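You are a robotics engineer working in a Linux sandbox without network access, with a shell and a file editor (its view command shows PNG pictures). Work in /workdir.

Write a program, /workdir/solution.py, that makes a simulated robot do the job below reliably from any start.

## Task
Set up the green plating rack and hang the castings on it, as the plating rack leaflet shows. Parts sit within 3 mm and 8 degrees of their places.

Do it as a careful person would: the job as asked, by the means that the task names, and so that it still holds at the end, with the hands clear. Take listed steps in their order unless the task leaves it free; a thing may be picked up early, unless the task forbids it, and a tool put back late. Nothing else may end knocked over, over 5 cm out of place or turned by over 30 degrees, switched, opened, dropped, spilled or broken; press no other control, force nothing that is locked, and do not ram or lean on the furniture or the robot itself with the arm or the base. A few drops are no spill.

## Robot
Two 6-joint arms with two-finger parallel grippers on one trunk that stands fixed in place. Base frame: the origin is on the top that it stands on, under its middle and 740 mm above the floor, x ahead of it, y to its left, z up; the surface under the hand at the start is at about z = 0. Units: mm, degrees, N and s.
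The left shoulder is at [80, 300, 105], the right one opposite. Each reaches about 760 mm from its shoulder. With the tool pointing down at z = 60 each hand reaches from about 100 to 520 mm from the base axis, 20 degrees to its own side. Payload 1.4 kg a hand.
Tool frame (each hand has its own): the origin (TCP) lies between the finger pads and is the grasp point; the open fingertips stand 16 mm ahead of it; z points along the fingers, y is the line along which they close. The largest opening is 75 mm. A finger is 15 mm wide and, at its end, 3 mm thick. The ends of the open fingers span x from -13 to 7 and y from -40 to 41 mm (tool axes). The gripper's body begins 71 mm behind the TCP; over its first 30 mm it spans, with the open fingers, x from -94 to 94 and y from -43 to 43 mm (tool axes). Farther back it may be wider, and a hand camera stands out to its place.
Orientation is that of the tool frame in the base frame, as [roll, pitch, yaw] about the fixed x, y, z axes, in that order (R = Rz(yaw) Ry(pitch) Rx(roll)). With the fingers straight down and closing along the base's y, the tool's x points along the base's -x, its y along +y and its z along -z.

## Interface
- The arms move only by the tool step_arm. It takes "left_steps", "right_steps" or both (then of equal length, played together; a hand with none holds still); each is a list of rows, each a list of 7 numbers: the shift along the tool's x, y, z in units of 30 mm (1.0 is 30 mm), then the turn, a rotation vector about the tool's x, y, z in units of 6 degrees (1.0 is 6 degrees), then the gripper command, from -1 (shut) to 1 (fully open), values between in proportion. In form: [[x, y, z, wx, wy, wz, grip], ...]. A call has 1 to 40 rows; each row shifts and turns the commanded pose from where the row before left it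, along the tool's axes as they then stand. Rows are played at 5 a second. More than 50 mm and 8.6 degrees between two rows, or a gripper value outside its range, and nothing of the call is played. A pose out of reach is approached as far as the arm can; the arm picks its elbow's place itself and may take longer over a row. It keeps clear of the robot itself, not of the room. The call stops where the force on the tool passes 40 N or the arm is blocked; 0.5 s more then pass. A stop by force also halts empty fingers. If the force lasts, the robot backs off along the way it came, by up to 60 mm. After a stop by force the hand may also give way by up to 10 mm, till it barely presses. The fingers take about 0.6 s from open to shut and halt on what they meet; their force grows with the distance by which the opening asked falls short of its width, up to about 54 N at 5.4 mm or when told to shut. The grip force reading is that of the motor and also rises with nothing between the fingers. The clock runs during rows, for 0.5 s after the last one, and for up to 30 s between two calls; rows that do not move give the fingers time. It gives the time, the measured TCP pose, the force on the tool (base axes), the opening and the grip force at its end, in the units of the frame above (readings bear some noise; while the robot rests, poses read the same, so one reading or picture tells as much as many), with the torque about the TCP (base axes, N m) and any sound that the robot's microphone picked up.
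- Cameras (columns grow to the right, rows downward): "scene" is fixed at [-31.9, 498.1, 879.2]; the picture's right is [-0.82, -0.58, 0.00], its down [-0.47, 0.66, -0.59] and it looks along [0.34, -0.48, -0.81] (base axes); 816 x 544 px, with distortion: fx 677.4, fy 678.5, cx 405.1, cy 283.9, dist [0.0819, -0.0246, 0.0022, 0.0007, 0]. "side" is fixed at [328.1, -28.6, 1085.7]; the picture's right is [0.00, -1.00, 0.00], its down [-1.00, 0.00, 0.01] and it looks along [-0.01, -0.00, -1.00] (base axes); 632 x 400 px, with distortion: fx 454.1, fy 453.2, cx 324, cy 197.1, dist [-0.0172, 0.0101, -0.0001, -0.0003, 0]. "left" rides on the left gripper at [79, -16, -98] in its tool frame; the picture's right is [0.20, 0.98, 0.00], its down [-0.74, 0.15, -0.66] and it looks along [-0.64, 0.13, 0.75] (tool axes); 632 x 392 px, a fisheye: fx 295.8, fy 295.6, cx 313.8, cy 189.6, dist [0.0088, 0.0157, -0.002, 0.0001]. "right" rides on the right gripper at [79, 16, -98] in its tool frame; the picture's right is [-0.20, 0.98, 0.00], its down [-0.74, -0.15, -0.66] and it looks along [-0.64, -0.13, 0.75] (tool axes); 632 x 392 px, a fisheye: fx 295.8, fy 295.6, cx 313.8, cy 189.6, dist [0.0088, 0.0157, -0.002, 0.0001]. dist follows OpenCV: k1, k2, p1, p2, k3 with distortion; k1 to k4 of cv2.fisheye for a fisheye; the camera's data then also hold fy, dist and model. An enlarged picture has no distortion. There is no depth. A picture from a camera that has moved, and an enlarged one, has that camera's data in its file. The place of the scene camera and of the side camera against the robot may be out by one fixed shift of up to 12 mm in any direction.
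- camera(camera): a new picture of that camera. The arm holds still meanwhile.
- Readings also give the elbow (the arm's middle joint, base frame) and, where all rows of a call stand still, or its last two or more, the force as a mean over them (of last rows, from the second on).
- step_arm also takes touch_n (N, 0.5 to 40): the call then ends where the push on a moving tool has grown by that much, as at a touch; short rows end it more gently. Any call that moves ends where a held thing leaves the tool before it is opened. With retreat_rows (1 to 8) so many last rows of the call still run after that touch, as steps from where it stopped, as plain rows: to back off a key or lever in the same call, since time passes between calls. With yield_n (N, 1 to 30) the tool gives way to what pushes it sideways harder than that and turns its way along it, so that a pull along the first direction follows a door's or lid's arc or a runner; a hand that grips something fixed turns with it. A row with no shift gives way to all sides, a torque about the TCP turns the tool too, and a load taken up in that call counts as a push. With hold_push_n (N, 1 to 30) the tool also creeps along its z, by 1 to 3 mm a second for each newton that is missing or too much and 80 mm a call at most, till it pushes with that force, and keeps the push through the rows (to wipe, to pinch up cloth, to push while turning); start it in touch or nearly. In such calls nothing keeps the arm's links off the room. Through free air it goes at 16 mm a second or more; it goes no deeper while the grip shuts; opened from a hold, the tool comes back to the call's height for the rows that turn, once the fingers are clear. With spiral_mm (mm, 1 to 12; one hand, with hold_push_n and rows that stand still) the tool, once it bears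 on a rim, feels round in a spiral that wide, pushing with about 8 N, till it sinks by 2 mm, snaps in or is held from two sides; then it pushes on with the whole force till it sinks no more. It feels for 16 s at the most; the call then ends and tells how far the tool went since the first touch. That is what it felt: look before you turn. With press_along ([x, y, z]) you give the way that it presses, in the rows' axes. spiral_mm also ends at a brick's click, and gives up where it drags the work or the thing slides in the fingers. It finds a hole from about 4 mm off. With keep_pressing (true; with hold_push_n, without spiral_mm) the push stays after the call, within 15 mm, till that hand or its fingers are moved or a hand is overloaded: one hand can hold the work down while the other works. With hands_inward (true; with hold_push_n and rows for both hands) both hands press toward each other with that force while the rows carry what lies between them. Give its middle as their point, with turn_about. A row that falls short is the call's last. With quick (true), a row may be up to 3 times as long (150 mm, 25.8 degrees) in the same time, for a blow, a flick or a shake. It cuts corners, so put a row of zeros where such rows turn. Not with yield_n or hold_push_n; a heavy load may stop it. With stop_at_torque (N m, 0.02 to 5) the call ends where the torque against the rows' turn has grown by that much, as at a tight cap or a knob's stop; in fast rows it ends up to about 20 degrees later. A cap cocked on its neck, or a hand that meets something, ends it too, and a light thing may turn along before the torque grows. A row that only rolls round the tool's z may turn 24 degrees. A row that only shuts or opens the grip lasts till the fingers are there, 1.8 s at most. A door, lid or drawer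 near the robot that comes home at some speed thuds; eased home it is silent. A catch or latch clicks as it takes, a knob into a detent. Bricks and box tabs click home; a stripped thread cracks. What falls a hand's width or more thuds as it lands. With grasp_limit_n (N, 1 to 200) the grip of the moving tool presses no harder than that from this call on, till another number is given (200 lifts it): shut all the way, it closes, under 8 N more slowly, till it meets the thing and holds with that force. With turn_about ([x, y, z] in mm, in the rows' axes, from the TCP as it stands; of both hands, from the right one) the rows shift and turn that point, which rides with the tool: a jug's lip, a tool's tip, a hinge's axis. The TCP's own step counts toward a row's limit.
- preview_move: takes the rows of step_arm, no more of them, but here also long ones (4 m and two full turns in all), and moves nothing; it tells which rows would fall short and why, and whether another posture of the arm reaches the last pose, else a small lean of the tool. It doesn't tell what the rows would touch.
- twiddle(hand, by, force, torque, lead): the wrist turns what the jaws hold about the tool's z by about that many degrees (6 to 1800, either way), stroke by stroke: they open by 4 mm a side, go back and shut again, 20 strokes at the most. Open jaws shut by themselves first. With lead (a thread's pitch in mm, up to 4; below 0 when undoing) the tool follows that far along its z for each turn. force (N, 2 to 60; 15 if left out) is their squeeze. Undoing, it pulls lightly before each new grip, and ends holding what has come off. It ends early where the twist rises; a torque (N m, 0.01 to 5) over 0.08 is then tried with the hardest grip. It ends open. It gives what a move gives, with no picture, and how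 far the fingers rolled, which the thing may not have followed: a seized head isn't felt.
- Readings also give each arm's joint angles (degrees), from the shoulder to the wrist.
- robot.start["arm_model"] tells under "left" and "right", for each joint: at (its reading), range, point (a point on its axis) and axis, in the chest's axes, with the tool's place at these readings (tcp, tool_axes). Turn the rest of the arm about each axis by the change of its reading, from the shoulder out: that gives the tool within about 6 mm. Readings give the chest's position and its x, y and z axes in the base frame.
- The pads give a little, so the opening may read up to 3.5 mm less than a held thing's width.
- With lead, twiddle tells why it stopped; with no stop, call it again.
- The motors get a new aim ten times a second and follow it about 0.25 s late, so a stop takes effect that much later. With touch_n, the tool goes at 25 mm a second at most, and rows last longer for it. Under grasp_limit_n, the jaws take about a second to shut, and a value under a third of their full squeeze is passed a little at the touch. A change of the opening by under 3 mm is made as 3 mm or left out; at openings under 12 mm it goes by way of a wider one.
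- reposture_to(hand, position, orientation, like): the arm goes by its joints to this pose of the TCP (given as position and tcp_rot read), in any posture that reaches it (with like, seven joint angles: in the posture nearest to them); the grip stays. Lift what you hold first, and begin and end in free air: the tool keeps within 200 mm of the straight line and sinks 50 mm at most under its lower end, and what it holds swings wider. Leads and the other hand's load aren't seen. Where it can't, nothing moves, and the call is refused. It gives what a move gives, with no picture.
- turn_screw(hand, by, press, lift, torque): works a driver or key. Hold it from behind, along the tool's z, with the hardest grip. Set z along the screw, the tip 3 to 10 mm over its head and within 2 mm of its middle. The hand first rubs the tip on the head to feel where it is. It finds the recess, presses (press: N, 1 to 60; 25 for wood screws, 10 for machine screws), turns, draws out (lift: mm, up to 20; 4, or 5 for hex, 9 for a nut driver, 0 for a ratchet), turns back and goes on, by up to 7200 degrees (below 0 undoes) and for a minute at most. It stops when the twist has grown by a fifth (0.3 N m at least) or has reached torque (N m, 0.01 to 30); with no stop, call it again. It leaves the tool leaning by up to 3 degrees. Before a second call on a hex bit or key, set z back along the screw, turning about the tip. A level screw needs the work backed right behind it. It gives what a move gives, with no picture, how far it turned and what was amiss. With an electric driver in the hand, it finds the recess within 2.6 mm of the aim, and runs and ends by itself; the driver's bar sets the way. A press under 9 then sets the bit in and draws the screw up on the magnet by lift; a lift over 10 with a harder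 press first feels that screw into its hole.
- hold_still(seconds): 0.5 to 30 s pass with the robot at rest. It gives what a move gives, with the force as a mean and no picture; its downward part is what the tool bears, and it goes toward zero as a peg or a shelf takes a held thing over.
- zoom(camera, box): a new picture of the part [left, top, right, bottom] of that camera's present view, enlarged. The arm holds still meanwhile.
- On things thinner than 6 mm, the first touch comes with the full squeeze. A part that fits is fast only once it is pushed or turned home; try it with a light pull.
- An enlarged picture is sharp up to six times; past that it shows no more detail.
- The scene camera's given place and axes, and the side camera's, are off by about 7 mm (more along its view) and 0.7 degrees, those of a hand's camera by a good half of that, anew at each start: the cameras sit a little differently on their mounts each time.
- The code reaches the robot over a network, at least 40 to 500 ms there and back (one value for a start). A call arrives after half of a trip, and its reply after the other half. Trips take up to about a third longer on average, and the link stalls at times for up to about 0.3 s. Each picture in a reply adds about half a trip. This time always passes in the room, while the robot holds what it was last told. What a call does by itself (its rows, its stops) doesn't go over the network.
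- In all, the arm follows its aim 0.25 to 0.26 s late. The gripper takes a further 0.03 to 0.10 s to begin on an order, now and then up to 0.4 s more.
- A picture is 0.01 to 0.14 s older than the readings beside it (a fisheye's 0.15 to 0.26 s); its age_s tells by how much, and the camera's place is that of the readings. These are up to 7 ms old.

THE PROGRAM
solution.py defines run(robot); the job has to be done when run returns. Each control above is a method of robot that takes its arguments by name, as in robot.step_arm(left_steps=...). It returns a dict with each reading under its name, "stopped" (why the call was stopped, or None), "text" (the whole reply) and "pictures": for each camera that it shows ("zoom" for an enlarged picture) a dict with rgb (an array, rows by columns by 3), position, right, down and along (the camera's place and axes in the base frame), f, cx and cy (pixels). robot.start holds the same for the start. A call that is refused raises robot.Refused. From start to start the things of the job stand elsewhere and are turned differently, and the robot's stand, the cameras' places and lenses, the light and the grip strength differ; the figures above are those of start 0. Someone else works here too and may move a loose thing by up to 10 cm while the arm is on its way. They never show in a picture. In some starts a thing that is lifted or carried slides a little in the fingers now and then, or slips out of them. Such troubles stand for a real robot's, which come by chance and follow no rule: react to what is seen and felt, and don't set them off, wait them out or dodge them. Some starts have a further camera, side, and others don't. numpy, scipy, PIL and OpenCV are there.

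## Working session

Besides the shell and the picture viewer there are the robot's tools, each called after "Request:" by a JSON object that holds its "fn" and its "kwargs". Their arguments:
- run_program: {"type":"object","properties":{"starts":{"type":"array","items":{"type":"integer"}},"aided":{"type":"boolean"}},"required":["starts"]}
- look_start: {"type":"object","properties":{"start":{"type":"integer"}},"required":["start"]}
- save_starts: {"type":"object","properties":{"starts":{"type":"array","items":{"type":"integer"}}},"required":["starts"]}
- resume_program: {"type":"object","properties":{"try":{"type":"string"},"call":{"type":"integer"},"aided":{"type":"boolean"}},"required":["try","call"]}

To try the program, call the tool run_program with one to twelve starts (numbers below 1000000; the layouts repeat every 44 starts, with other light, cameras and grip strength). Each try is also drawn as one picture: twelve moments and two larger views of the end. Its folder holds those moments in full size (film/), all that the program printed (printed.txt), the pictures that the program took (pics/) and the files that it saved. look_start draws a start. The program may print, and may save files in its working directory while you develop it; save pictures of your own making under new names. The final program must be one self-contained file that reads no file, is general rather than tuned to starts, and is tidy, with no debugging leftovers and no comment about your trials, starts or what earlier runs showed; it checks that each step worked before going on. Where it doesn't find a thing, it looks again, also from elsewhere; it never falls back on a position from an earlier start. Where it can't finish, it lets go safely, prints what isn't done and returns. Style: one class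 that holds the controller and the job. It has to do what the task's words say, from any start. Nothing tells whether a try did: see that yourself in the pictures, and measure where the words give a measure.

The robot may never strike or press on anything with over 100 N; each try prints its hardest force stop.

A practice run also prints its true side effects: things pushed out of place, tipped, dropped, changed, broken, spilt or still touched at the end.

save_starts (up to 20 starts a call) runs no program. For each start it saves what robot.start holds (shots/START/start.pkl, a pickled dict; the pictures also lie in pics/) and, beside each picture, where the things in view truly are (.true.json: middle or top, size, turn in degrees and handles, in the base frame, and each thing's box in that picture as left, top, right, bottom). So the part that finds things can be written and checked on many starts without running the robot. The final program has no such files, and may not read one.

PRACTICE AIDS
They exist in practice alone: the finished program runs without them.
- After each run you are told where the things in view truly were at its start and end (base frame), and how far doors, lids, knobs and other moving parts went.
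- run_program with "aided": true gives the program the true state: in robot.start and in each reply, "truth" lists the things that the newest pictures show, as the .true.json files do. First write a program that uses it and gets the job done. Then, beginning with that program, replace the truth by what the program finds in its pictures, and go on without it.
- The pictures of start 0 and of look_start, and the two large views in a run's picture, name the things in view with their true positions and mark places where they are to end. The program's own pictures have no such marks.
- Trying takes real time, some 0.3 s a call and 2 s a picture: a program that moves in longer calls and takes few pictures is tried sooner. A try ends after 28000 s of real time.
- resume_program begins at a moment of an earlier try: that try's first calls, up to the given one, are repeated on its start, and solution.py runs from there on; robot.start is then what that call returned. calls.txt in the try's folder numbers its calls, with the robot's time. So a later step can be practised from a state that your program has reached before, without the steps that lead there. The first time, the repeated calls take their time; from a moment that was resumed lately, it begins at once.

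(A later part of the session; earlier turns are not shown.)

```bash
        postures = [PARKED + [swing + turn, 0, -raised, 0, 0, 0] for turn in (0, 15, -15, 30, -30) for raised in (0, 25)]
        goal = max(postures, key=lambda q: self.gap_at(arm, q, others, True))
        if abs(goal - arm.q).max() > 4:
            self.travel(arm, goal)

E
cat > src/p4.py <<'E'
    # ------------------------------------------------------------ looking

    def camera_pose(self, name):
        if name in self.fixed:
            return self.fixed[name]
        arm = self.arms[name == 'right']
        return self.tool_pose(arm) @ arm.mount

    def raw_pixels(self, name, points):
        """Where points lie in a camera's own, distorted picture, and which of them are inside it."""
        lens, local = self.lenses[name], apply(inv(self.camera_pose(name)), points)
        local[:, 2] = np.maximum(local[:, 2], norm(local[:, :2], axis=1) / (1.1 if name in self.fixed else 5))
        matrix = np.array([[lens['f'], 0, lens['cx']], [0, lens.get('fy', lens['f']), lens['cy']], [0, 0, 1.]])
        dist = np.array(lens.get('dist', np.zeros(5)), float)
        model = cv2.fisheye if len(dist) == 4 else cv2
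        at = model.projectPoints(local[:, None], np.zeros(3), np.zeros(3), matrix, dist)[0][:, 0]
        return at, ((at > 0) & (at < lens['rgb'].shape[1::-1])).all(1)

    def take_view(self, name, middle, size, focal_limit=np.inf):
        """An enlarged picture of that part of the camera's own."""
        whole = np.array(self.lenses[name]['rgb'].shape[1::-1])
        largest = whole if name in self.fixed else whole[[1, 1]]
        size = largest * np.clip((size / largest).max(), whole[0] / 6 / largest[0], 1)
        corner = np.clip(middle - size / 2, 0, whole - size)
        picture = self.robot.zoom(camera=name, box=[int(v) for v in (*corner, *(corner + size))])['pictures']['zoom']
        scale = min(1., focal_limit / picture['f'])
        view = Bag(name=name, rgb=cv2.resize(picture['rgb'], None, fx=scale, fy=scale, interpolation=cv2.INTER_AREA),
                   f=picture['f'] * scale, centre=(np.array([picture['cx'], picture['cy']]) + .5) * scale - .5,
                   pose=self.camera_pose(name), cache={})
        balls = self.robot_balls([arm for arm in self.arms if arm.name != name])
        balls = balls[apply(inv(view.pose), balls[:, :3])[:, 2] > balls[:, 3]]
        spokes = 1.15 * unit(np.vstack([CORNERS, np.eye(3), -np.eye(3)]))
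        view.hidden = paint(view, balls[:, None, :3] + balls[:, None, 3:] * spokes)
        for arm in self.arms:
            if arm.name == name:
                view.hidden |= grown(paint(view, hand_shape(arm.opening).hulls, self.tool_pose(arm)), 1 + view.f / 110)
        return view

    def look_at(self, name, points, margin):
        """A view of these points and so many mm around them."""
        at, inside = self.raw_pixels(name, points)
        if not inside.any():
            inside[:] = True
        distance = np.median(norm(np.asarray(points)[inside] - self.camera_pose(name)[:3, 3], axis=1))
        low, high = at[inside].min(0), at[inside].max(0)
        return self.take_view(name, (low + high) / 2, high - low + 2 * margin * self.lenses[name]['f'] / distance,
                              5 * distance)

    def look_at_thing(self, name, thing, margin):
        return self.look_at(name, apply(thing.pose, SHAPES[thing.kind].balls[:, :3]), margin)

    def wide_views(self, name):
        width, height = self.lenses[name]['rgb'].shape[1::-1]
        middles = [width / 2] if name in self.fixed else [.37 * width, .63 * width]
        return [self.take_view(name, np.array([x, height / 2]), np.array([width, height])) for x in middles]

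    def masked(self, view, *shown, margin=2):
        """What the robot and the known things, other than the tray and those `shown`, cover in a view."""
        self.carry_along()
        mask = np.zeros_like(view.hidden)
        for thing in self.things:
            if thing.kind != 'tray' and all(thing is not x for x in shown):
                paint(view, SHAPES[thing.kind].hulls, thing.pose, mask)
        return grown(mask, margin) | view.hidden

    def carry_along(self):
        """Brings up to date the poses of the rack, of what is on it and of what the hands hold."""
        self.rack.pose = frame(*self.errors[-3:-1], rz=self.errors[-1])
        for thing in self.things:
            if thing.seat:
                thing.pose = self.rack.pose @ thing.on_rack
        for arm in self.arms:
            if arm.held:
                arm.held.pose = self.tool_pose(arm) @ arm.hold

    # ------------------------------------------------------------ the rack as a gauge

    def doubt_rack(self, shift, turn):
        self.errors_cov[-3:, -3:] += np.diag(np.square([shift, shift, turn]))

    def move_rack_to(self, pose):
        self.errors[-3:] = *pose[:2, 3], heading(pose)
        self.doubt_rack(8, 2)
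        self.carry_along()

    def find_rack(self):
        """Looks for the frame anywhere on the table."""
        for swing in (None, 75, 25):
            if swing is not None:
                self.park(self.arms[0], swing)
            for name in self.fixed:
                wide = self.wide_views(name)[0]
                guesses = rack_guesses(wide, wide.hidden)
                view = self.look_at(name, apply(guesses[0], SHAPES['frame'].balls[:, :3]), 40)
                found = best_fit(view, SHAPES['frame'], guesses, [9, 9, 9, .7, .7, 4], view.hidden)
                if found.score > .5 and found.count > 300:
                    self.move_rack_to(found.pose)
                    return
        raise Setback('the rack is not to be seen')

    def gauge_shape(self):
        """The frame together with the bars that sit in it."""
        frame_shape, bar = SHAPES['frame'], SHAPES['bar']
        shifts = [seat.pose[:3, 3] for seat in self.seats if seat.kind == 'bar' and seat.thing]
        edges = bar.edges[abs(bar.edges[:, 1]) < 96][::2]
        return Bag(edges=np.vstack([frame_shape.edges] + [edges + np.r_[shift, np.zeros(10)] for shift in shifts]),
                   hulls=np.vstack([frame_shape.hulls] + [bar.hulls + shift for shift in shifts]), colour='green')

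    def sight_rack(self, arm):
        """Measures the rack with a hand's camera, which corrects both the rack's pose and the arm's errors."""
        at, inside = self.raw_pixels(arm.name, apply(self.rack.pose, SHAPES['frame'].balls[:, :3]))
        lens = self.lenses[arm.name]
        column = np.clip(at[inside, 0].mean() - lens['cx'], -70, 70) if inside.any() else 0
        view = self.take_view(arm.name, np.array([lens['cx'] + column, lens['cy']]), np.full(2, np.inf))
        shape = self.gauge_shape()
        bars = [seat.thing for seat in self.seats if seat.kind == 'bar']

        def seen(errors):
            return inv(self.tool_pose(arm, errors=errors) @ arm.mount) @ frame(*errors[-3:-1], rz=errors[-1])

        before = self.errors.copy(), self.errors_cov.copy()
        for doubt in ((.2, .05), (6, 2), None):
            if doubt:
                self.doubt_rack(*doubt)
            else:
                self.move_rack_to(best_fit(view, shape, rack_guesses(view, view.hidden), [6, 6, 2, .5, .5, 4],
                                           view.hidden).pose)
            back = inv(seen(self.errors))
            rows = np.array([twist(back @ seen(self.errors + nudge)) / .05 for nudge in .05 * np.eye(len(self.errors))]).T
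            cov = rows @ self.errors_cov @ rows.T + spread([.4] * 3 + [.13] * 3, back)
            found = fit(view, shape, self.rack.pose, cov, self.masked(view, self.rack, *bars), (20, 15, 11, 8, 6, 4, 3, 3))
            change = twist(inv(self.rack.pose) @ found.pose)
            if found.score > .55 and found.count > 80 and change @ inv(cov) @ change < 30:
                gain = self.errors_cov @ rows.T @ inv(cov)
                self.errors += gain @ change
                self.errors_cov -= gain @ (cov - found.cov) @ gain.T
                self.carry_along()
                view.pose = self.rack.pose @ inv(found.pose) @ view.pose
                arm.trim = inv(self.tool_pose(arm)) @ view.pose @ inv(arm.mount)
                return view
        self.errors, self.errors_cov = before
        self.carry_along()
        raise Setback(f'the {arm.name} hand does not see the rack where it was')

    def sight_fingers(self, arm):
        """Measures how a hand's camera sits on it."""
        shape, tool = hand_shape(arm.opening), self.tool_pose(arm)
        view = self.look_at(arm.name, apply(tool, shape.edges[:, :3]), 9)
        carry = carrier(arm.mount)
        cov = carry @ arm.mount_cov @ carry.T
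        loose = cov + spread([.2, .2, .6, .05, .05, .05], arm.mount)
        found = fit(view, shape, tool, loose, np.zeros_like(view.hidden), (16, 12, 9, 7, 5, 4, 3))
        if found.score > .5:
            gain = cov @ inv(loose)
            arm.mount = inv(frame(*gain @ twist(inv(tool) @ found.pose))) @ arm.mount
            arm.mount_cov = inv(carry) @ (cov - gain @ (loose - found.cov) @ gain.T) @ inv(carry).T
        return found.score > .5

    def viewpoints(self, arm):
        """Postures, well clear of everything and unlike each other, from which a hand sees the whole rack."""
        others = self.robot_balls([other for other in self.arms if other is not arm])
        rng, middle, good = np.random.default_rng(0), apply(self.rack.pose, [0, 0, 110]), []
        for q in rng.uniform([-75, -22, 70, 25, -45, -80], [75, 25, 125, 82, 45, 80], (2500, 6)):
            tool = self.tool_pose(arm, q)
            seen = apply(inv(tool @ arm.mount), middle)
            if 230 < norm(seen) < 430 and (abs(seen[:2] / seen[2] - [0, -.15]) < [.45, .25]).all() and seen[2] > 0:
                balls = self.body_balls(arm, q, tool, 75)
                sideways = abs(balls[:, 1] - (middle[1] + 300 * arm.side) / 2).max() - abs(middle[1] - 300 * arm.side) / 2
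                if balls[:, 2].min() > 105 and sideways < 90 and balls[:, 0].max() < middle[0] + 30 \
                        and self.gap(balls, others, enough=45) >= 45:
                    good.append(q)
        chosen = sorted(good, key=lambda q: norm(q - arm.q))[:1]
        while good and len(chosen) < 7:
            chosen.append(max(good, key=lambda q: min(norm(q - taken) for taken in chosen)))
        return chosen

    def calibrate_arm(self, arm):
        sightings = 0
        for q in self.viewpoints(arm):
            try:
                self.travel(arm, q, 75)
                if arm.mount_cov[2, 2] > .5 ** 2:
                    self.sight_fingers(arm)
                self.sight_rack(arm)
                sightings += 1
            except Setback as setback:
                print(setback)
            if sightings == 5:
                break
        self.park(arm)

    def calibrate_fixed_camera(self, name):
        view = self.look_at_thing(name, self.rack, 40)
        cov = spread([8, 8, 10, .6, .6, .6], inv(self.rack.pose) @ view.pose)
        found = fit(view, self.gauge_shape(), self.rack.pose, cov, view.hidden)
        if found.score > .5 and found.count > 200:
            self.fixed[name] = self.rack.pose @ inv(found.pose) @ view.pose

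    # ------------------------------------------------------------ finding the loose parts

    def loose(self, kind):
        return [thing for thing in self.things if thing.kind == kind and not thing.seat]

    def missing(self, kind):
        return sum(seat.kind == kind for seat in self.seats) - sum(thing.kind == kind for thing in self.things)

    def note(self, kind, pose):
        self.things.append(Bag(kind=kind, pose=pose, seat=None, on_rack=None, failures=0))

    def forget(self, thing):
        self.things = [other for other in self.things if other is not thing]
        if thing.seat:
            thing.seat.thing = None

    def top_under(self, point):
        """The height of the tray, of the rack's plate or of the table at a point."""
        tops = [(tray.pose, [80, 76], 12.) for tray in self.loose('tray')] + [(self.rack.pose, [85, 125], 4.)]
        return next((top for pose, half, top in tops if (abs(apply(inv(pose), point)[:2]) < half).all()), 0.)

    def identify(self, view, kind, blob):
        """The pose in which a part of this kind explains a patch best."""
        shape, hidden, top = SHAPES[kind], self.masked(view), self.top_under(blob.middle)
        pixel, guesses = project(view, blob.middle), []
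        if kind == 'bar':
            spare = max(0, 231 - blob.length) / 2
            turns = [frame(rz=blob.heading + 90) @ frame(y=shift) for shift in {0, -spare, spare}]
        else:
            turns = [frame(rz=yaw) for yaw in range(0, 360 if kind == 'hook' else 180, 15)]
        for number, rest in enumerate(resting(kind)):
            in_slot = kind in RADIUS and number == 0 and top == 12
            for turn in turns[:1] if kind in RADIUS and number else turns:
                pose = frame(z=5 if in_slot else top) @ turn @ rest
                middle = pose[:3, :3] @ shape.edges[:, :3].mean(0) + [0, 0, pose[2, 3]]
                guesses.append(frame(*(ground(view, pixel, middle[2]) - middle)) @ pose)
        found = best_fit(view, shape, guesses, [4, 4, 1, 1.5, 1.5, 3 if kind == 'bar' else 9], hidden)
        if kind == 'bar':
            turned = frame(*found.pose[:3, 3], rz=180) @ frame(*-found.pose[:3, 3]) @ found.pose
            found.pose = max(found.pose, turned, key=lambda pose: support(view, SHAPES['prongs'], pose, hidden))
        return found

    def find_tray(self, wide):
        """Finds the tray by its gold hoops, and the hoops that stand in its slots."""
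        if not self.loose('tray'):
            gold = [blob.middle for blob in self.warm_blobs(wide) if blob.gold]
            gold = np.array([at for at in gold if sum(norm(at - other) < 135 for other in gold) > 2])
            if len(gold) < 3:
                return
            along = np.linalg.svd(gold - gold.mean(0))[2][0]
            middle = ground(wide, project(wide, gold.mean(0)), 22) * [1, 1, 0]
            guesses = [frame(*middle, rz=np.degrees(np.arctan2(along[1], along[0])) + flip) @ frame(shift, 6)
                       for flip in (0, 180) for shift in (0, -20, 20)]
            view = self.look_at(wide.name, apply(guesses[0], SHAPES['tray'].hulls[0]), 25)
            found = best_fit(view, SHAPES['tray'], guesses, [3, 3, .7, .2, .2, 3], self.masked(view))
            if found.score < .35:
                return
            self.note('tray', found.pose @ frame(rz=180 * (apply(inv(found.pose), middle)[1] > 0)))
        tray = self.loose('tray')[0]
        view = self.look_at_thing(wide.name, tray, 25)
        for kind, slot in TRAY_SLOTS:
            guess = tray.pose @ slot
            if self.missing(kind) > 0 and all(norm((hoop.pose - guess)[:3, 3]) > 15 for hoop in self.loose(kind)):
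                found = fit(view, SHAPES[kind], guess, spread([1, 1.5, .7, 1, 2, 2]), self.masked(view))
                if found.score > .35 and found.count > 40:
                    self.note(kind, found.pose)

    def warm_blobs(self, wide):
        found = [blob for blob in blobs(wide, (tint(wide, 'copper') > .22) & (self.masked(wide) == 0), 10)
                 if 14 < blob.length < 110]
        for blob in found:
            red, green, blue = blob.rgb
            blob.gold = green - blue > .56 * (red - blue)
        return found

    def find_parts(self, wide):
        """Adds the parts that a wide view shows and that are not known yet."""
        if self.missing('medium hoop') or self.missing('large hoop'):
            self.find_tray(wide)
        self.map_clutter()
        green = (tint(wide, 'green') > .14) & (self.masked(wide, margin=3) == 0)
        leads = [(blob, ['bar']) for blob in blobs(wide, green, 9) if 110 < blob.length < 300 and blob.width < 60]
        leads += [(blob, ['medium hoop'] if blob.gold else ['ring', 'hook']) for blob in self.warm_blobs(wide)]
        for blob, kinds in sorted(leads, key=lambda lead: self.clutter_at(lead[0].middle)):
            if not any(self.missing(kind) for kind in kinds) or self.clutter_at(blob.middle) > 22:
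                continue
            ends = apply(frame(*blob.middle, rz=blob.heading), CORNERS * [blob.length / 2, blob.width / 2, 0])
            view = self.look_at(wide.name, ends, 35)
            kind, found = max(((kind, self.identify(view, kind, blob)) for kind in kinds), key=lambda x: x[1].score)
            whole = len(outline(view, SHAPES[kind], found.pose, np.zeros_like(view.hidden))[0])
            if found.score > .55 and found.count > .6 * whole and self.missing(kind):
                self.note(kind, found.pose)

    def clutter_at(self, point):
        """How deep a point lies within things that are not the job's."""
        cell = np.round((point[:2] - MAP_LOW) / MAP_CELL).astype(int)
        return self.clutter_depth[tuple(cell)] if ((cell >= 0) & (cell < self.clutter_depth.shape)).all() else np.inf

    def map_clutter(self):
        """Maps where no fixed camera sees the bare table: leaflets, walls and whatever else stands about."""
        cells = np.mgrid[MAP_LOW[0]:MAP_HIGH[0]:MAP_CELL, MAP_LOW[1]:MAP_HIGH[1]:MAP_CELL, 0:1][..., 0].transpose(1, 2, 0)
        near = (abs(cells[..., :2] - [260, 0]) < [170, 400]).all(-1)
        bare, taken = np.zeros((2, *near.shape), bool)
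        for view in self.overviews:
            for thing in self.things:
                view.known |= grown(paint(view, SHAPES[thing.kind].hulls, thing.pose), 3)
            at = project(view, cells)
            seen = sample(view.known * 255, at, 255) == 0
            light, warmth = (sample(tint(view, colour), at) for colour in ('pale', 'copper'))
            light, warmth = light - np.median(light[near & seen]), abs(warmth - np.median(warmth[near & seen]))
            plain = (seen & (light > -.3) & (light < .17) & (warmth < .035)).astype(np.uint8)
            bare |= cv2.morphologyEx(plain, cv2.MORPH_OPEN, np.ones((3, 3), np.uint8)) > 0
            taken |= seen & ((light > .2) | (warmth > .045) & (light > -.3))
        clutter = cv2.morphologyEx((taken & ~bare).astype(np.uint8), cv2.MORPH_OPEN, np.ones((2, 2), np.uint8))
        clutter = ndimage.binary_fill_holes(cv2.morphologyEx(clutter, cv2.MORPH_CLOSE, np.ones((5, 5), np.uint8)))
        clutter = ndimage.binary_opening(clutter, np.ones((4, 4)))
        if clutter.any():
            inside = ndimage.distance_transform_edt(clutter) * MAP_CELL
            outside, nearest = ndimage.distance_transform_edt(~clutter, return_indices=True)
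            labels = ndimage.label(clutter)[0]
            self.clutter_depth = inside - outside * MAP_CELL
            self.clutter_tall = np.isin(labels, labels[inside > 36])[tuple(nearest)]

    def survey(self, kinds, afresh=False):
        """Looks from one stance of the arms after another until every part of these kinds is known."""
        if afresh:
            self.overviews = []
        stances = [(75, 0, self.fixed), (-45, 45, [*self.fixed, 'left', 'right']), (0, 0, ['left', 'right', *self.fixed]),
                   (-75, 75, ['left', 'right']), (40, -40, ['left', 'right', *self.fixed])]
        for left, right, names in stances:
            self.park(self.arms[0], left)
            self.park(self.arms[1], right)
            wides = {name: self.wide_views(name) for name in names if name in self.fixed}
            for wide, in wides.values():
                wide.known = wide.hidden.copy()
                self.overviews = self.overviews[-5:] + [wide]
            for name in names:
                for wide in wides.get(name) or self.wide_views(name):
                    self.find_parts(wide)
                    if not any(self.missing(kind) for kind in kinds):
                        self.map_clutter()
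                        return

    def get_ready(self):
        for arm in self.arms:
            self.get_in_step(arm)
            self.sight_fingers(arm)
            self.drive(arm, [arm.q + [0, -22, 0, 0, 0, 0], PARKED - [0, 0, 25, 0, 0, 0]])
        self.find_rack()
        self.things.append(self.rack)
        for arm in self.arms:
            self.calibrate_arm(arm)
        self.park(self.arms[0], 75)
        for name in self.fixed:
            self.calibrate_fixed_camera(name)
        self.survey(PARTS)

E
python3 - <<'E'
s=open('/workdir/src/p0.py').read()
s=s.replace("import itertools\n","import functools\nimport itertools\n").replace("from scipy.spatial import ConvexHull\n","from scipy import ndimage\nfrom scipy.sparse.csgraph import dijkstra\nfrom scipy.spatial import ConvexHull\nfrom scipy.spatial.distance import cdist\n")
a=s.index('def spread');b=s.index('def chain')
s=s[:a]+'''def carrier(about):
    """Takes a small motion from the frame `about` into the frame in which that is given."""
    carry = np.kron(np.eye(2), about[:3, :3])
    carry[:3, 3:] = np.radians(np.cross(about[:3, 3], about[:3, :3].T).T)
    return carry


def spread(sigmas, about=np.eye(4)):
    """The covariance of a small motion whose six parts are independent in the frame `about`."""
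    return carrier(about) @ np.diag(np.square(sigmas)) @ carrier(about).T


'''+s[b:]
open('/workdir/src/p0.py','w').write(s)
s=open('/workdir/src/p1.py').read()
s=s.replace("def hand_balls","@functools.lru_cache\ndef hand_balls");open('/workdir/src/p1.py','w').write(s)
s=open('/workdir/src/p4.py').read()
s=s.replace("""        at, inside = self.raw_pixels(arm.name, apply(self.rack.pose""","""        arm.trim = np.eye(4)
        at, inside = self.raw_pixels(arm.name, apply(self.rack.pose""");open('/workdir/src/p4.py','w').write(s)
s=open('/workdir/dv.py').read()
s=s.replace("for f in sorted(glob.glob('/workdir/src/p*.py')): exec(compile(open(f).read(),f,'exec'))","open('/tmp/all.py','w').write(''.join(open(f).read() for f in sorted(glob.glob('/workdir/src/p*.py'))));exec(compile(open('/tmp/all.py').read(),'/tmp/all.py','exec'))")
a=s.index('def over');b=s.index('def show');open('/workdir/src/over.txt','w').write(s[a:b])
open('/workdir/dv.py','w').write(s)
E
cat > src/dbg.txt <<'E'

# ---- development logging
import pickle,time,sys,traceback,os
np.set_printoptions(suppress=True,linewidth=200,precision=2)
LOG=open('log.txt','w');T0=time.time();D=Bag(n=0,calls=0,t=0,fits=[],obs=[],mv=[])
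def L(*a): print(f'[{D.calls} {D.t:.0f}s/{time.time()-T0:.0f}]',*a,file=LOG,flush=True)
class Spy:
    def __init__(s,r): s.r=r;s.start=r.start;s.Refused=r.Refused
    def __getattr__(s,n):
        def f(**k):
            r=getattr(s.r,n)(**k);D.calls+=1;D.t=r.get('t',D.t)
            if r.get('truth'): D.truth=r['truth']
            if n!='zoom':
                D.last=r;ex=[l for l in r['text'].split('\n') if not l.startswith(('left_','right_','t:','chest','left joints','right joints','every row'))]
                if ex: L('  text',n,ex)
            return r
        return f
_fit,_best=fit,best_fit
def rec(view,shape,r,hidden,guess,cov):
    who=sys._getframe(2).f_code.co_name;k=next((k for k,s in SHAPES.items() if s is shape),shape.colour);n=len(D.fits)
    L(f'  fit#{n} {who} {k} v{view.id}{view.name} sc {r.score:.2f} n{r.count}',twist(inv(guess)@r.pose) if cov is not None else np.r_[r.pose[:3,3],heading(r.pose)].round(1))
    D.fits.append(dict(v=view.id,kind=k,who=who,pose=r.pose,guess=guess,cov=cov,cam=view.pose.copy(),score=r.score,count=r.count,hidden=cv2.imencode('.png',hidden)[1],
        im=cv2.imencode('.jpg',over(view,[(shape,r.pose)],400,hidden=hidden,txt=f'#{n} {who} {k} {r.score:.2f}'))[1]))
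def fit(view,shape,guess,cov,hidden,*a,**k):
    r=_fit(view,shape,guess,cov,hidden,*a,**k)
    if 'start' not in k: rec(view,shape,r,hidden,guess,cov)
    return r
def best_fit(view,shape,guesses,sig,hidden):
    r=_best(view,shape,guesses,sig,hidden);rec(view,shape,r,hidden,guesses,None);return r
class Dbg(PlatingRackJob):
    def take_view(s,*a):
        v=super().take_view(*a);v.id=D.n;D.n+=1
        D.obs.append(dict(name=v.name,jpg=cv2.imencode('.jpg',v.rgb,[1,93,cv2.IMWRITE_JPEG_SAMPLING_FACTOR,cv2.IMWRITE_JPEG_SAMPLING_FACTOR_444])[1],f=v.f,centre=v.centre,pose=v.pose,hidden=cv2.imencode('.png',v.hidden)[1],call=D.calls));return v
    def sight_rack(s,arm):
        v=super().sight_rack(arm);D.mv.append(('rack',arm.name,arm.q,arm.aim,arm.play,inv(s.rack.pose)@v.pose,arm.mount));L('  rack',s.errors[-3:],'trim',twist(arm.trim));return v
    def drive(s,arm,path,pace=30.,free=True):
        q0,a0=arm.q,arm.aim;super().drive(arm,path,pace,free);D.mv.append(('drive',arm.name,q0,a0,np.array(path),arm.aim,arm.q,pace,free))
    def settle(s,arm,target,about,tol,*a,**k):
        e=lambda:twist(inv(about)@s.tool_pose(arm)@inv(target)@about);e0=e();c=D.calls;super().settle(arm,target,about,tol,*a,**k);L('  settle',D.calls-c,e0.round(1),'->',e().round(1),'F',D.last[arm.name+'_force'])
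    def dump(s):
        st={k:v for k,v in vars(s).items() if k not in('robot','lenses')}
        for v in s.overviews: v.cache={}
        pickle.dump(dict(fits=D.fits,obs=D.obs,mv=D.mv,st=st,truth=getattr(D,'truth',None)),open('dbg.pkl','wb'))
def traced(name):
    f=getattr(Dbg,name)
    def g(s,*a,**k):
        L(name,*[getattr(x,'name',None) or getattr(x,'kind','') for x in a if isinstance(x,Bag)])
        try: return f(s,*a,**k)
        except Setback as e: L('!!',name,e);raise
    setattr(Dbg,name,g)
for n in('find_rack','calibrate_arm','survey','travel','pick','seat_part','set_down','recover','plan','inspect','turn_hook'):
    if hasattr(Dbg,n): traced(n)
def run(robot):
    if NOSIDE: robot.start['pictures'].pop('side',None)
    j=Dbg(Spy(robot))
    try: main(j)
    except Exception: L(traceback.format_exc());print(traceback.format_exc()[-600:])
    finally: j.dump()
E
cat > mk.sh <<'E'
#!/bin/bash
# mk.sh [test file] : dev build;  mk.sh final : clean build
cd /workdir
if [ "$1" = final ]; then cat src/p*.py > solution.py; else cat src/p*.py src/over.txt src/dbg.txt ${1:-t.py} > solution.py; fi
python3 -m py_compile solution.py && wc -l solution.py
E
chmod +x mk.sh; cat > t.py <<'E'
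NOSIDE=True
def main(j):
    j.get_ready()
    for a in j.arms: L(a.name,j.errors[a.part],twist(a.mount),np.sqrt(np.diag(a.mount_cov)),a.lag.T)
    for t in j.things: L(t.kind,t.pose[:3,3].round(1),round(heading(t.pose)))
    print({k:j.missing(k) for k in PARTS})
E
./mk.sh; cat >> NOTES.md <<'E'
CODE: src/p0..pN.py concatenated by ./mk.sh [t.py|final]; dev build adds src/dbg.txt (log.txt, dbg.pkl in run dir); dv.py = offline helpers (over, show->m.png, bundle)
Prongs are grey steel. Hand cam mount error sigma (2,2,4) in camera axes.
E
```

```text
1251 solution.py
```

Request:
{"fn": "run_program", "kwargs": {"starts": [0], "aided": true}}

```text
start 0: the program ran to its end; ended at 103 s after 61 calls; force stops 0; side effects: none; picture: runs/014_start0/film.png
truly, at the start (base frame, mm): plating rack frame middle [393.0, 29.0, 108.0], turned -92.0 degrees; pronged bar middle [368.0, 214.0, 9.0], turned -4.0 degrees; pronged bar middle [418.0, 280.0, 9.0], turned 1.0 degrees; pronged bar middle [398.0, 354.0, 9.0], turned -5.0 degrees; cast ring middle [273.0, -87.0, 12.0], turned 178.0 degrees; cast ring middle [163.0, 4.0, 12.0], turned -35.0 degrees; cast ring middle [355.0, -337.0, 12.0], turned 143.0 degrees; cast ring middle [269.0, 26.0, 12.0], turned 91.0 degrees; cast medium hoop middle [329.0, -228.0, 20.0], turned -83.0 degrees; cast medium hoop middle [368.0, -223.0, 20.0], turned -83.0 degrees; cast medium hoop middle [408.0, -218.0, 20.0], turned -83.0 degrees; cast medium hoop middle [448.0, -213.0, 20.0], turned -83.0 degrees; cast large hoop middle [322.0, -172.0, 23.0], turned -83.0 degrees; cast large hoop middle [361.0, -167.0, 23.0], turned -83.0 degrees; cast large hoop middle [401.0, -162.0, 23.0], turned -83.0 degrees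; cast large hoop middle [441.0, -157.0, 23.0], turned -83.0 degrees
truly, at the end (base frame, mm): plating rack frame middle [393.0, 29.0, 108.0], turned -92.0 degrees; pronged bar middle [368.0, 214.0, 9.0], turned -4.0 degrees; pronged bar middle [418.0, 280.0, 9.0], turned 1.0 degrees; pronged bar middle [398.0, 354.0, 9.0], turned -5.0 degrees; cast ring middle [273.0, -87.0, 12.0], turned 178.0 degrees; cast ring middle [163.0, 4.0, 12.0], turned -35.0 degrees; cast ring middle [355.0, -337.0, 12.0], turned 143.0 degrees; cast ring middle [269.0, 26.0, 12.0], turned 91.0 degrees; cast medium hoop middle [329.0, -228.0, 20.0], turned -83.0 degrees; cast medium hoop middle [368.0, -223.0, 20.0], turned -83.0 degrees; cast medium hoop middle [408.0, -218.0, 20.0], turned -83.0 degrees; cast medium hoop middle [448.0, -213.0, 20.0], turned -83.0 degrees; cast large hoop middle [322.0, -172.0, 23.0], turned -83.0 degrees; cast large hoop middle [361.0, -167.0, 23.0], turned -83.0 degrees; cast large hoop middle [401.0, -162.0, 23.0], turned -83.0 degrees; cast large hoop middle [441.0, -157.0, 23.0], turned -83.0 degrees
{'bar': 0, 'ring': 0, 'medium hoop': 0, 'large hoop': 0, 'hook': 0}
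```

```bash
cd /workdir && cat > v.py <<'E'
"""v.py run fit-numbers... | who=NAME | view=N | map"""
from dv import *
def rundir(r): return glob.glob(f'/workdir/runs/{int(r):03d}_*')[0]
def load(r): return pickle.load(open(rundir(r)+'/dbg.pkl','rb'))
def getview(D,i):
    o=D['obs'][i];return Bag(name=o['name'],rgb=cv2.imdecode(o['jpg'],1),f=o['f'],centre=o['centre'],pose=o['pose'],cache={},hidden=cv2.imdecode(o['hidden'],0),id=i)
def job(D):
    j=object.__new__(PlatingRackJob);vars(j).update(D['st']);return j
def mapim(j,z=2):
    d=j.clutter_depth;im=np.dstack([(d>0)*np.where(j.clutter_tall,200,110)+30]*3).astype(np.uint8);im=cv2.resize(im,None,fx=z,fy=z,interpolation=0)
    for t in j.things:
        for H in apply(t.pose,SHAPES[t.kind].hulls): cv2.fillConvexPoly(im,cv2.convexHull(((H[:,:2]-MAP_LOW)[:,::-1]/MAP_CELL*z).astype(np.int32)),{'green':(0,200,0),'pale':(90,60,60),'silver':(255,255,255)}.get(SHAPES[t.kind].colour,(0,140,255)))
    return im[::-1,::-1].copy()
if __name__=='__main__':
    ims=[];S=400;N=4
    for a in sys.argv[1:]:
        if a[0]=='r' and a[1:].isdigit(): D=load(a[1:])
        elif a[0]=='s' and a[1:].isdigit(): S=int(a[1:]);N=1600//S
        elif a=='map': m=mapim(job(D));ims.append(cv2.resize(m,None,fx=S/800,fy=S/800,interpolation=cv2.INTER_AREA))
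        elif a[0]=='v': ims.append(over(getview(D,int(a[1:])),[],S,txt=a))
        else:
            F=[D['fits'][int(a)]] if a.isdigit() else D['fits'][int(a.split(':')[0]):int(a.split(':')[1])] if ':' in a else [f for f in D['fits'] if a in f['who']+' '+f['kind']]
            ims+=[cv2.resize(cv2.imdecode(f['im'],1),(S,S),interpolation=cv2.INTER_AREA) for f in F]
    show(ims,min(N,len(ims)))
E
cut -c1-170 runs/014*/log.txt | grep -v travel; python3 v.py r14 s320 0 1 2 4 6 map identify
```

```text
[2 1s/1]   fit#0 sight_fingers dark v0left sc 0.87 n190 [ 1.35  3.    0.84 -0.28  0.09  0.14]
[5 6s/5]   fit#1 sight_fingers dark v1right sc 0.72 n190 [-4.2  -2.44 -1.6   0.19  0.03 -0.1 ]
[6 9s/7] find_rack
[8 9s/9]   fit#2 find_rack frame v3scene sc 0.19 n559 [ 512.6 -168.1    5.6 -179.1]
[11 15s/15]   fit#3 find_rack frame v5scene sc 0.97 n629 [396.7  36.7   6.5  -1.9]
[11 15s/15] calibrate_arm left
[13 22s/19]   fit#4 sight_fingers dark v6left sc 0.85 n189 [ 0.03 -0.   -0.13  0.01 -0.    0.02]
[14 22s/20]   fit#5 sight_rack green v7left sc 0.96 n455 [10.35 -2.13  6.2  -0.12 -1.33  2.04]
[14 22s/20]   rack [397.08  32.61  -0.47] trim [ 0.06  0.06 -0.11  0.02 -0.01 -0.01]
[16 27s/24]   fit#6 sight_rack green v8left sc 0.94 n507 [ -6.12 -14.17   3.83  -2.1   -1.38   0.02]
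[16 27s/24]   rack [387.32  33.18  -1.26] trim [-0.32 -0.16  0.06 -0.01 -0.06  0.02]
[18 33s/28]   fit#7 sight_rack green v9left sc 0.98 n481 [-0.45 -1.48  2.   -0.86 -0.05 -0.14]
[18 33s/28]   rack [388.35  33.3   -1.57] trim [ 0.04  0.02  0.08 -0.05  0.03  0.05]
[20 40s/33]   fit#8 sight_rack green v10left sc 0.99 n475 [ 2.83 -1.68  2.13 -0.21 -0.46  0.08]
[20 40s/33]   rack [387.7   33.46  -1.52] trim [ 0.13  0.16 -0.   -0.04  0.04 -0.01]
[22 47s/38]   fit#9 sight_rack green v11left sc 0.96 n536 [ 0.63 -0.5   0.37 -0.    0.03  0.02]
[22 47s/38]   rack [387.55  32.54  -1.65] trim [-0.05 -0.16 -0.03  0.   -0.    0.01]
[23 54s/41] calibrate_arm right
[25 57s/44]   fit#10 sight_fingers dark v12right sc 0.85 n192 [ 0.02 -0.03 -0.04  0.02  0.05 -0.08]
[26 57s/45]   fit#11 sight_rack green v13right sc 0.86 n564 [ 3.07 -0.79 -0.15 -0.08  0.13  0.15]
[26 57s/45]   rack [389.19  33.94  -1.33] trim [ 0.   -0.    0.01  0.   -0.   -0.  ]
[28 65s/49]   fit#12 sight_rack green v14right sc 0.89 n616 [ 4.    0.45  2.9   0.66 -0.08 -0.58]
[28 65s/49]   rack [390.38  35.68  -1.11] trim [ 0.01  0.12 -0.11  0.03 -0.   -0.08]
[30 69s/52]   fit#13 sight_rack green v15right sc 0.84 n634 [ 2.99 -1.18  0.42 -0.06 -0.43 -0.12]
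[30 69s/52]   rack [390.03  35.21  -1.18] trim [-0.05  0.1  -0.09 -0.04 -0.02  0.02]
[32 73s/56]   fit#14 sight_rack green v16right sc 0.88 n560 [-0.02 -0.8  -0.26 -0.22 -0.01 -0.18]
[32 73s/56]   rack [389.55  34.56  -1.29] trim [-0.02  0.05  0.08 -0.05 -0.02 -0.  ]
[34 77s/58]   fit#15 sight_rack green v17right sc 0.99 n521 [ 3.38  0.56  0.2   0.2  -0.12 -0.28]
[34 77s/58]   rack [389.83  34.94  -1.29] trim [ 0.17  0.14 -0.08  0.01  0.03 -0.06]
[37 87s/64]   fit#16 calibrate_fixed_camera green v18scene sc 0.97 n634 [ 6.76  2.1   6.78  0.11 -0.43 -0.62]
[37 87s/64] survey
[39 87s/65]   fit#17 find_tray tray v20scene sc 0.99 n196 [ 388.9 -211.1    0.5    8.3]
[40 87s/66]   fit#18 find_tray medium hoop v21scene sc 0.80 n82 [-0.05  2.18 -0.45  0.12 -0.86  0.04]
[40 87s/66]   fit#19 find_tray medium hoop v21scene sc 0.79 n82 [-0.05  2.15 -0.46  0.02 -0.8  -0.03]
[40 87s/66]   fit#20 find_tray medium hoop v21scene sc 0.77 n79 [-0.14  2.23 -0.49 -0.   -0.28  0.28]
[40 87s/66]   fit#21 find_tray medium hoop v21scene sc 0.74 n82 [-0.16  2.24 -0.48 -0.03 -0.47  0.04]
[40 87s/66]   fit#22 find_tray large hoop v21scene sc 0.80 n102 [ 0.04  2.15 -0.25 -0.06 -0.97 -0.82]
[40 87s/66]   fit#23 find_tray large hoop v21scene sc 0.71 n108 [ 0.13  2.08 -0.29  0.13 -1.86 -1.08]
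[40 87s/66]   fit#24 find_tray large hoop v21scene sc 0.77 n129 [-0.1   2.2  -0.32 -0.36 -0.35 -0.79]
[40 87s/66]   fit#25 find_tray large hoop v21scene sc 0.82 n80 [-0.16  2.31 -0.38 -0.    0.07 -1.09]
[41 87s/67]   fit#26 identify bar v22scene sc 1.00 n197 [362.4 230.5   8.8 -93. ]
[42 87s/68]   fit#27 identify ring v23scene sc 0.83 n72 [ 358.2 -332.6   11.6   55. ]
[42 87s/68]   fit#28 identify hook v23scene sc 0.19 n149 [ 360.2 -337.2    6.2 -133.9]
[43 87s/69]   fit#29 identify bar v24scene sc 1.00 n227 [410.1 296.7   8.8  91.6]
[44 87s/69]   fit#30 identify ring v25scene sc 0.78 n93 [272.3 -83.3  11.8  91.3]
[44 87s/70]   fit#31 identify hook v25scene sc 0.12 n156 [271.5 -87.2   6.   64.7]
[45 87s/70]   fit#32 identify bar v26scene sc 1.00 n184 [390.3 370.1   8.8 -94.5]
[46 87s/71]   fit#33 identify ring v27scene sc 0.29 n34 [548.5 543.5  11.3  77.4]
[46 87s/71]   fit#34 identify hook v27scene sc 0.26 n61 [ 563.6  554.1    6.  -104.4]
[47 87s/72]   fit#35 identify ring v28scene sc 0.79 n73 [266.1  29.2  11.7   1.9]
[47 87s/73]   fit#36 identify hook v28scene sc 0.13 n158 [269.5  23.2   6.   10.2]
[48 87s/73]   fit#37 identify ring v29scene sc 0.24 n46 [540.9 539.4  11.7 118.8]
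[48 87s/74]   fit#38 identify hook v29scene sc 0.13 n93 [534.4 549.    6.  -86.5]
[49 87s/75]   fit#39 identify ring v30scene sc 0.48 n77 [529.2 555.3  11.7  94.4]
[49 87s/75]   fit#40 identify hook v30scene sc 0.13 n61 [532.5 546.2   6.1 156.2]
[53 100s/82]   fit#41 identify ring v32scene sc 0.42 n36 [171.3 229.9  11.4  88.9]
[53 100s/82]   fit#42 identify hook v32scene sc 0.17 n86 [187.9 230.4   6.1 -98.4]
[54 100s/83]   fit#43 identify ring v33scene sc 0.29 n31 [548.6 543.6  11.3  76.2]
[54 100s/83]   fit#44 identify hook v33scene sc 0.26 n61 [ 563.5  554.1    6.  -104.3]
[55 100s/84]   fit#45 identify ring v34scene sc 0.24 n46 [540.8 539.4  11.7 118.8]
[55 100s/84]   fit#46 identify hook v34scene sc 0.13 n92 [534.4 549.    6.  -86.5]
[56 100s/85]   fit#47 identify ring v35scene sc 0.48 n75 [529.2 555.3  11.7  94.4]
[56 100s/85]   fit#48 identify hook v35scene sc 0.13 n77 [531.8 546.7   6.  168.6]
[59 100s/88]   fit#49 identify ring v38left sc 0.22 n72 [183.7 196.9  11.8 171.5]
[59 100s/88]   fit#50 identify hook v38left sc 0.93 n162 [ 186.2  192.4    6.3 -176.4]
[60 100s/89]   fit#51 identify ring v39left sc 0.20 n79 [ 91.3 125.6  11.6  94.2]
[60 100s/89]   fit#52 identify hook v39left sc 0.98 n151 [ 88.1 122.3   6.8  97.2]
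[61 100s/90]   fit#53 identify ring v40left sc 0.75 n91 [158.3   4.1  12.6  58. ]
[61 100s/90]   fit#54 identify hook v40left sc 0.12 n152 [ 161.9   -5.     6.8 -131.3]
[61 100s/91] left [ 1.03 -0.02 -0.27  2.43  0.11  2.67 -0.    0.03  0.11  0.09 -0.04 -0.   -0.14 -0.13 -0.   -0.   -0.06 -0.17 -0.7  -0.08  0.06  0.14  0.01  0.11  0.61  
 [ 0.    0.06  0.05  0.17  0.17 -0.  ]
 [ 0.07  0.06 -0.06  0.07  0.   -0.05]
 [ 0.   -0.01 -0.03 -0.01 -0.03 -0.  ]]
[61 100s/91] right [ 0.77  0.38 -0.06 -0.02  0.18  0.13 -0.   -0.02  0.03  0.07  0.   -0.   -0.19 -0.03 -0.12 -0.03 -0.1  -0.12 -0.56  0.1  -0.47  0.03 -0.4   0.   -0.39 
 [ 0.    0.1   0.05  0.17  0.17  0.  ]
 [-0.08 -0.08 -0.1   0.06  0.08  0.07]
 [ 0.    0.03 -0.04  0.01 -0.02 -0.  ]]
[61 100s/91] frame [389.8  34.9   0. ] -1
[61 100s/91] tray [ 388.9 -211.1    0.5] 8
[61 100s/91] medium hoop [ 330.  -223.5   20. ] 8
[61 100s/91] medium hoop [ 369.6 -217.7   20. ] 8
[61 100s/91] medium hoop [ 409.1 -211.9   20. ] 9
[61 100s/91] medium hoop [ 448.6 -206.1   20.1] 8
[61 100s/91] large hoop [ 322. -168.   23.] 7
[61 100s/91] large hoop [ 361.7 -162.3   23. ] 7
[61 100s/91] large hoop [ 401.  -156.5   23. ] 8
[61 100s/91] large hoop [ 440.5 -150.6   22.9] 7
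[61 100s/91] bar [362.4 230.5   8.8] 87
[61 100s/91] ring [ 358.2 -332.6   11.6] 55
[61 100s/91] bar [410.1 296.7   8.8] 92
[61 100s/91] ring [272.3 -83.3  11.8] 91
[61 100s/91] bar [390.3 370.1   8.8] 86
[61 100s/91] ring [266.1  29.2  11.7] 2
[61 100s/91] hook [186.2 192.4   6.3] -176
[61 100s/91] hook [ 88.1 122.3   6.8] 97
[61 100s/91] ring [158.3   4.1  12.6] 58
```

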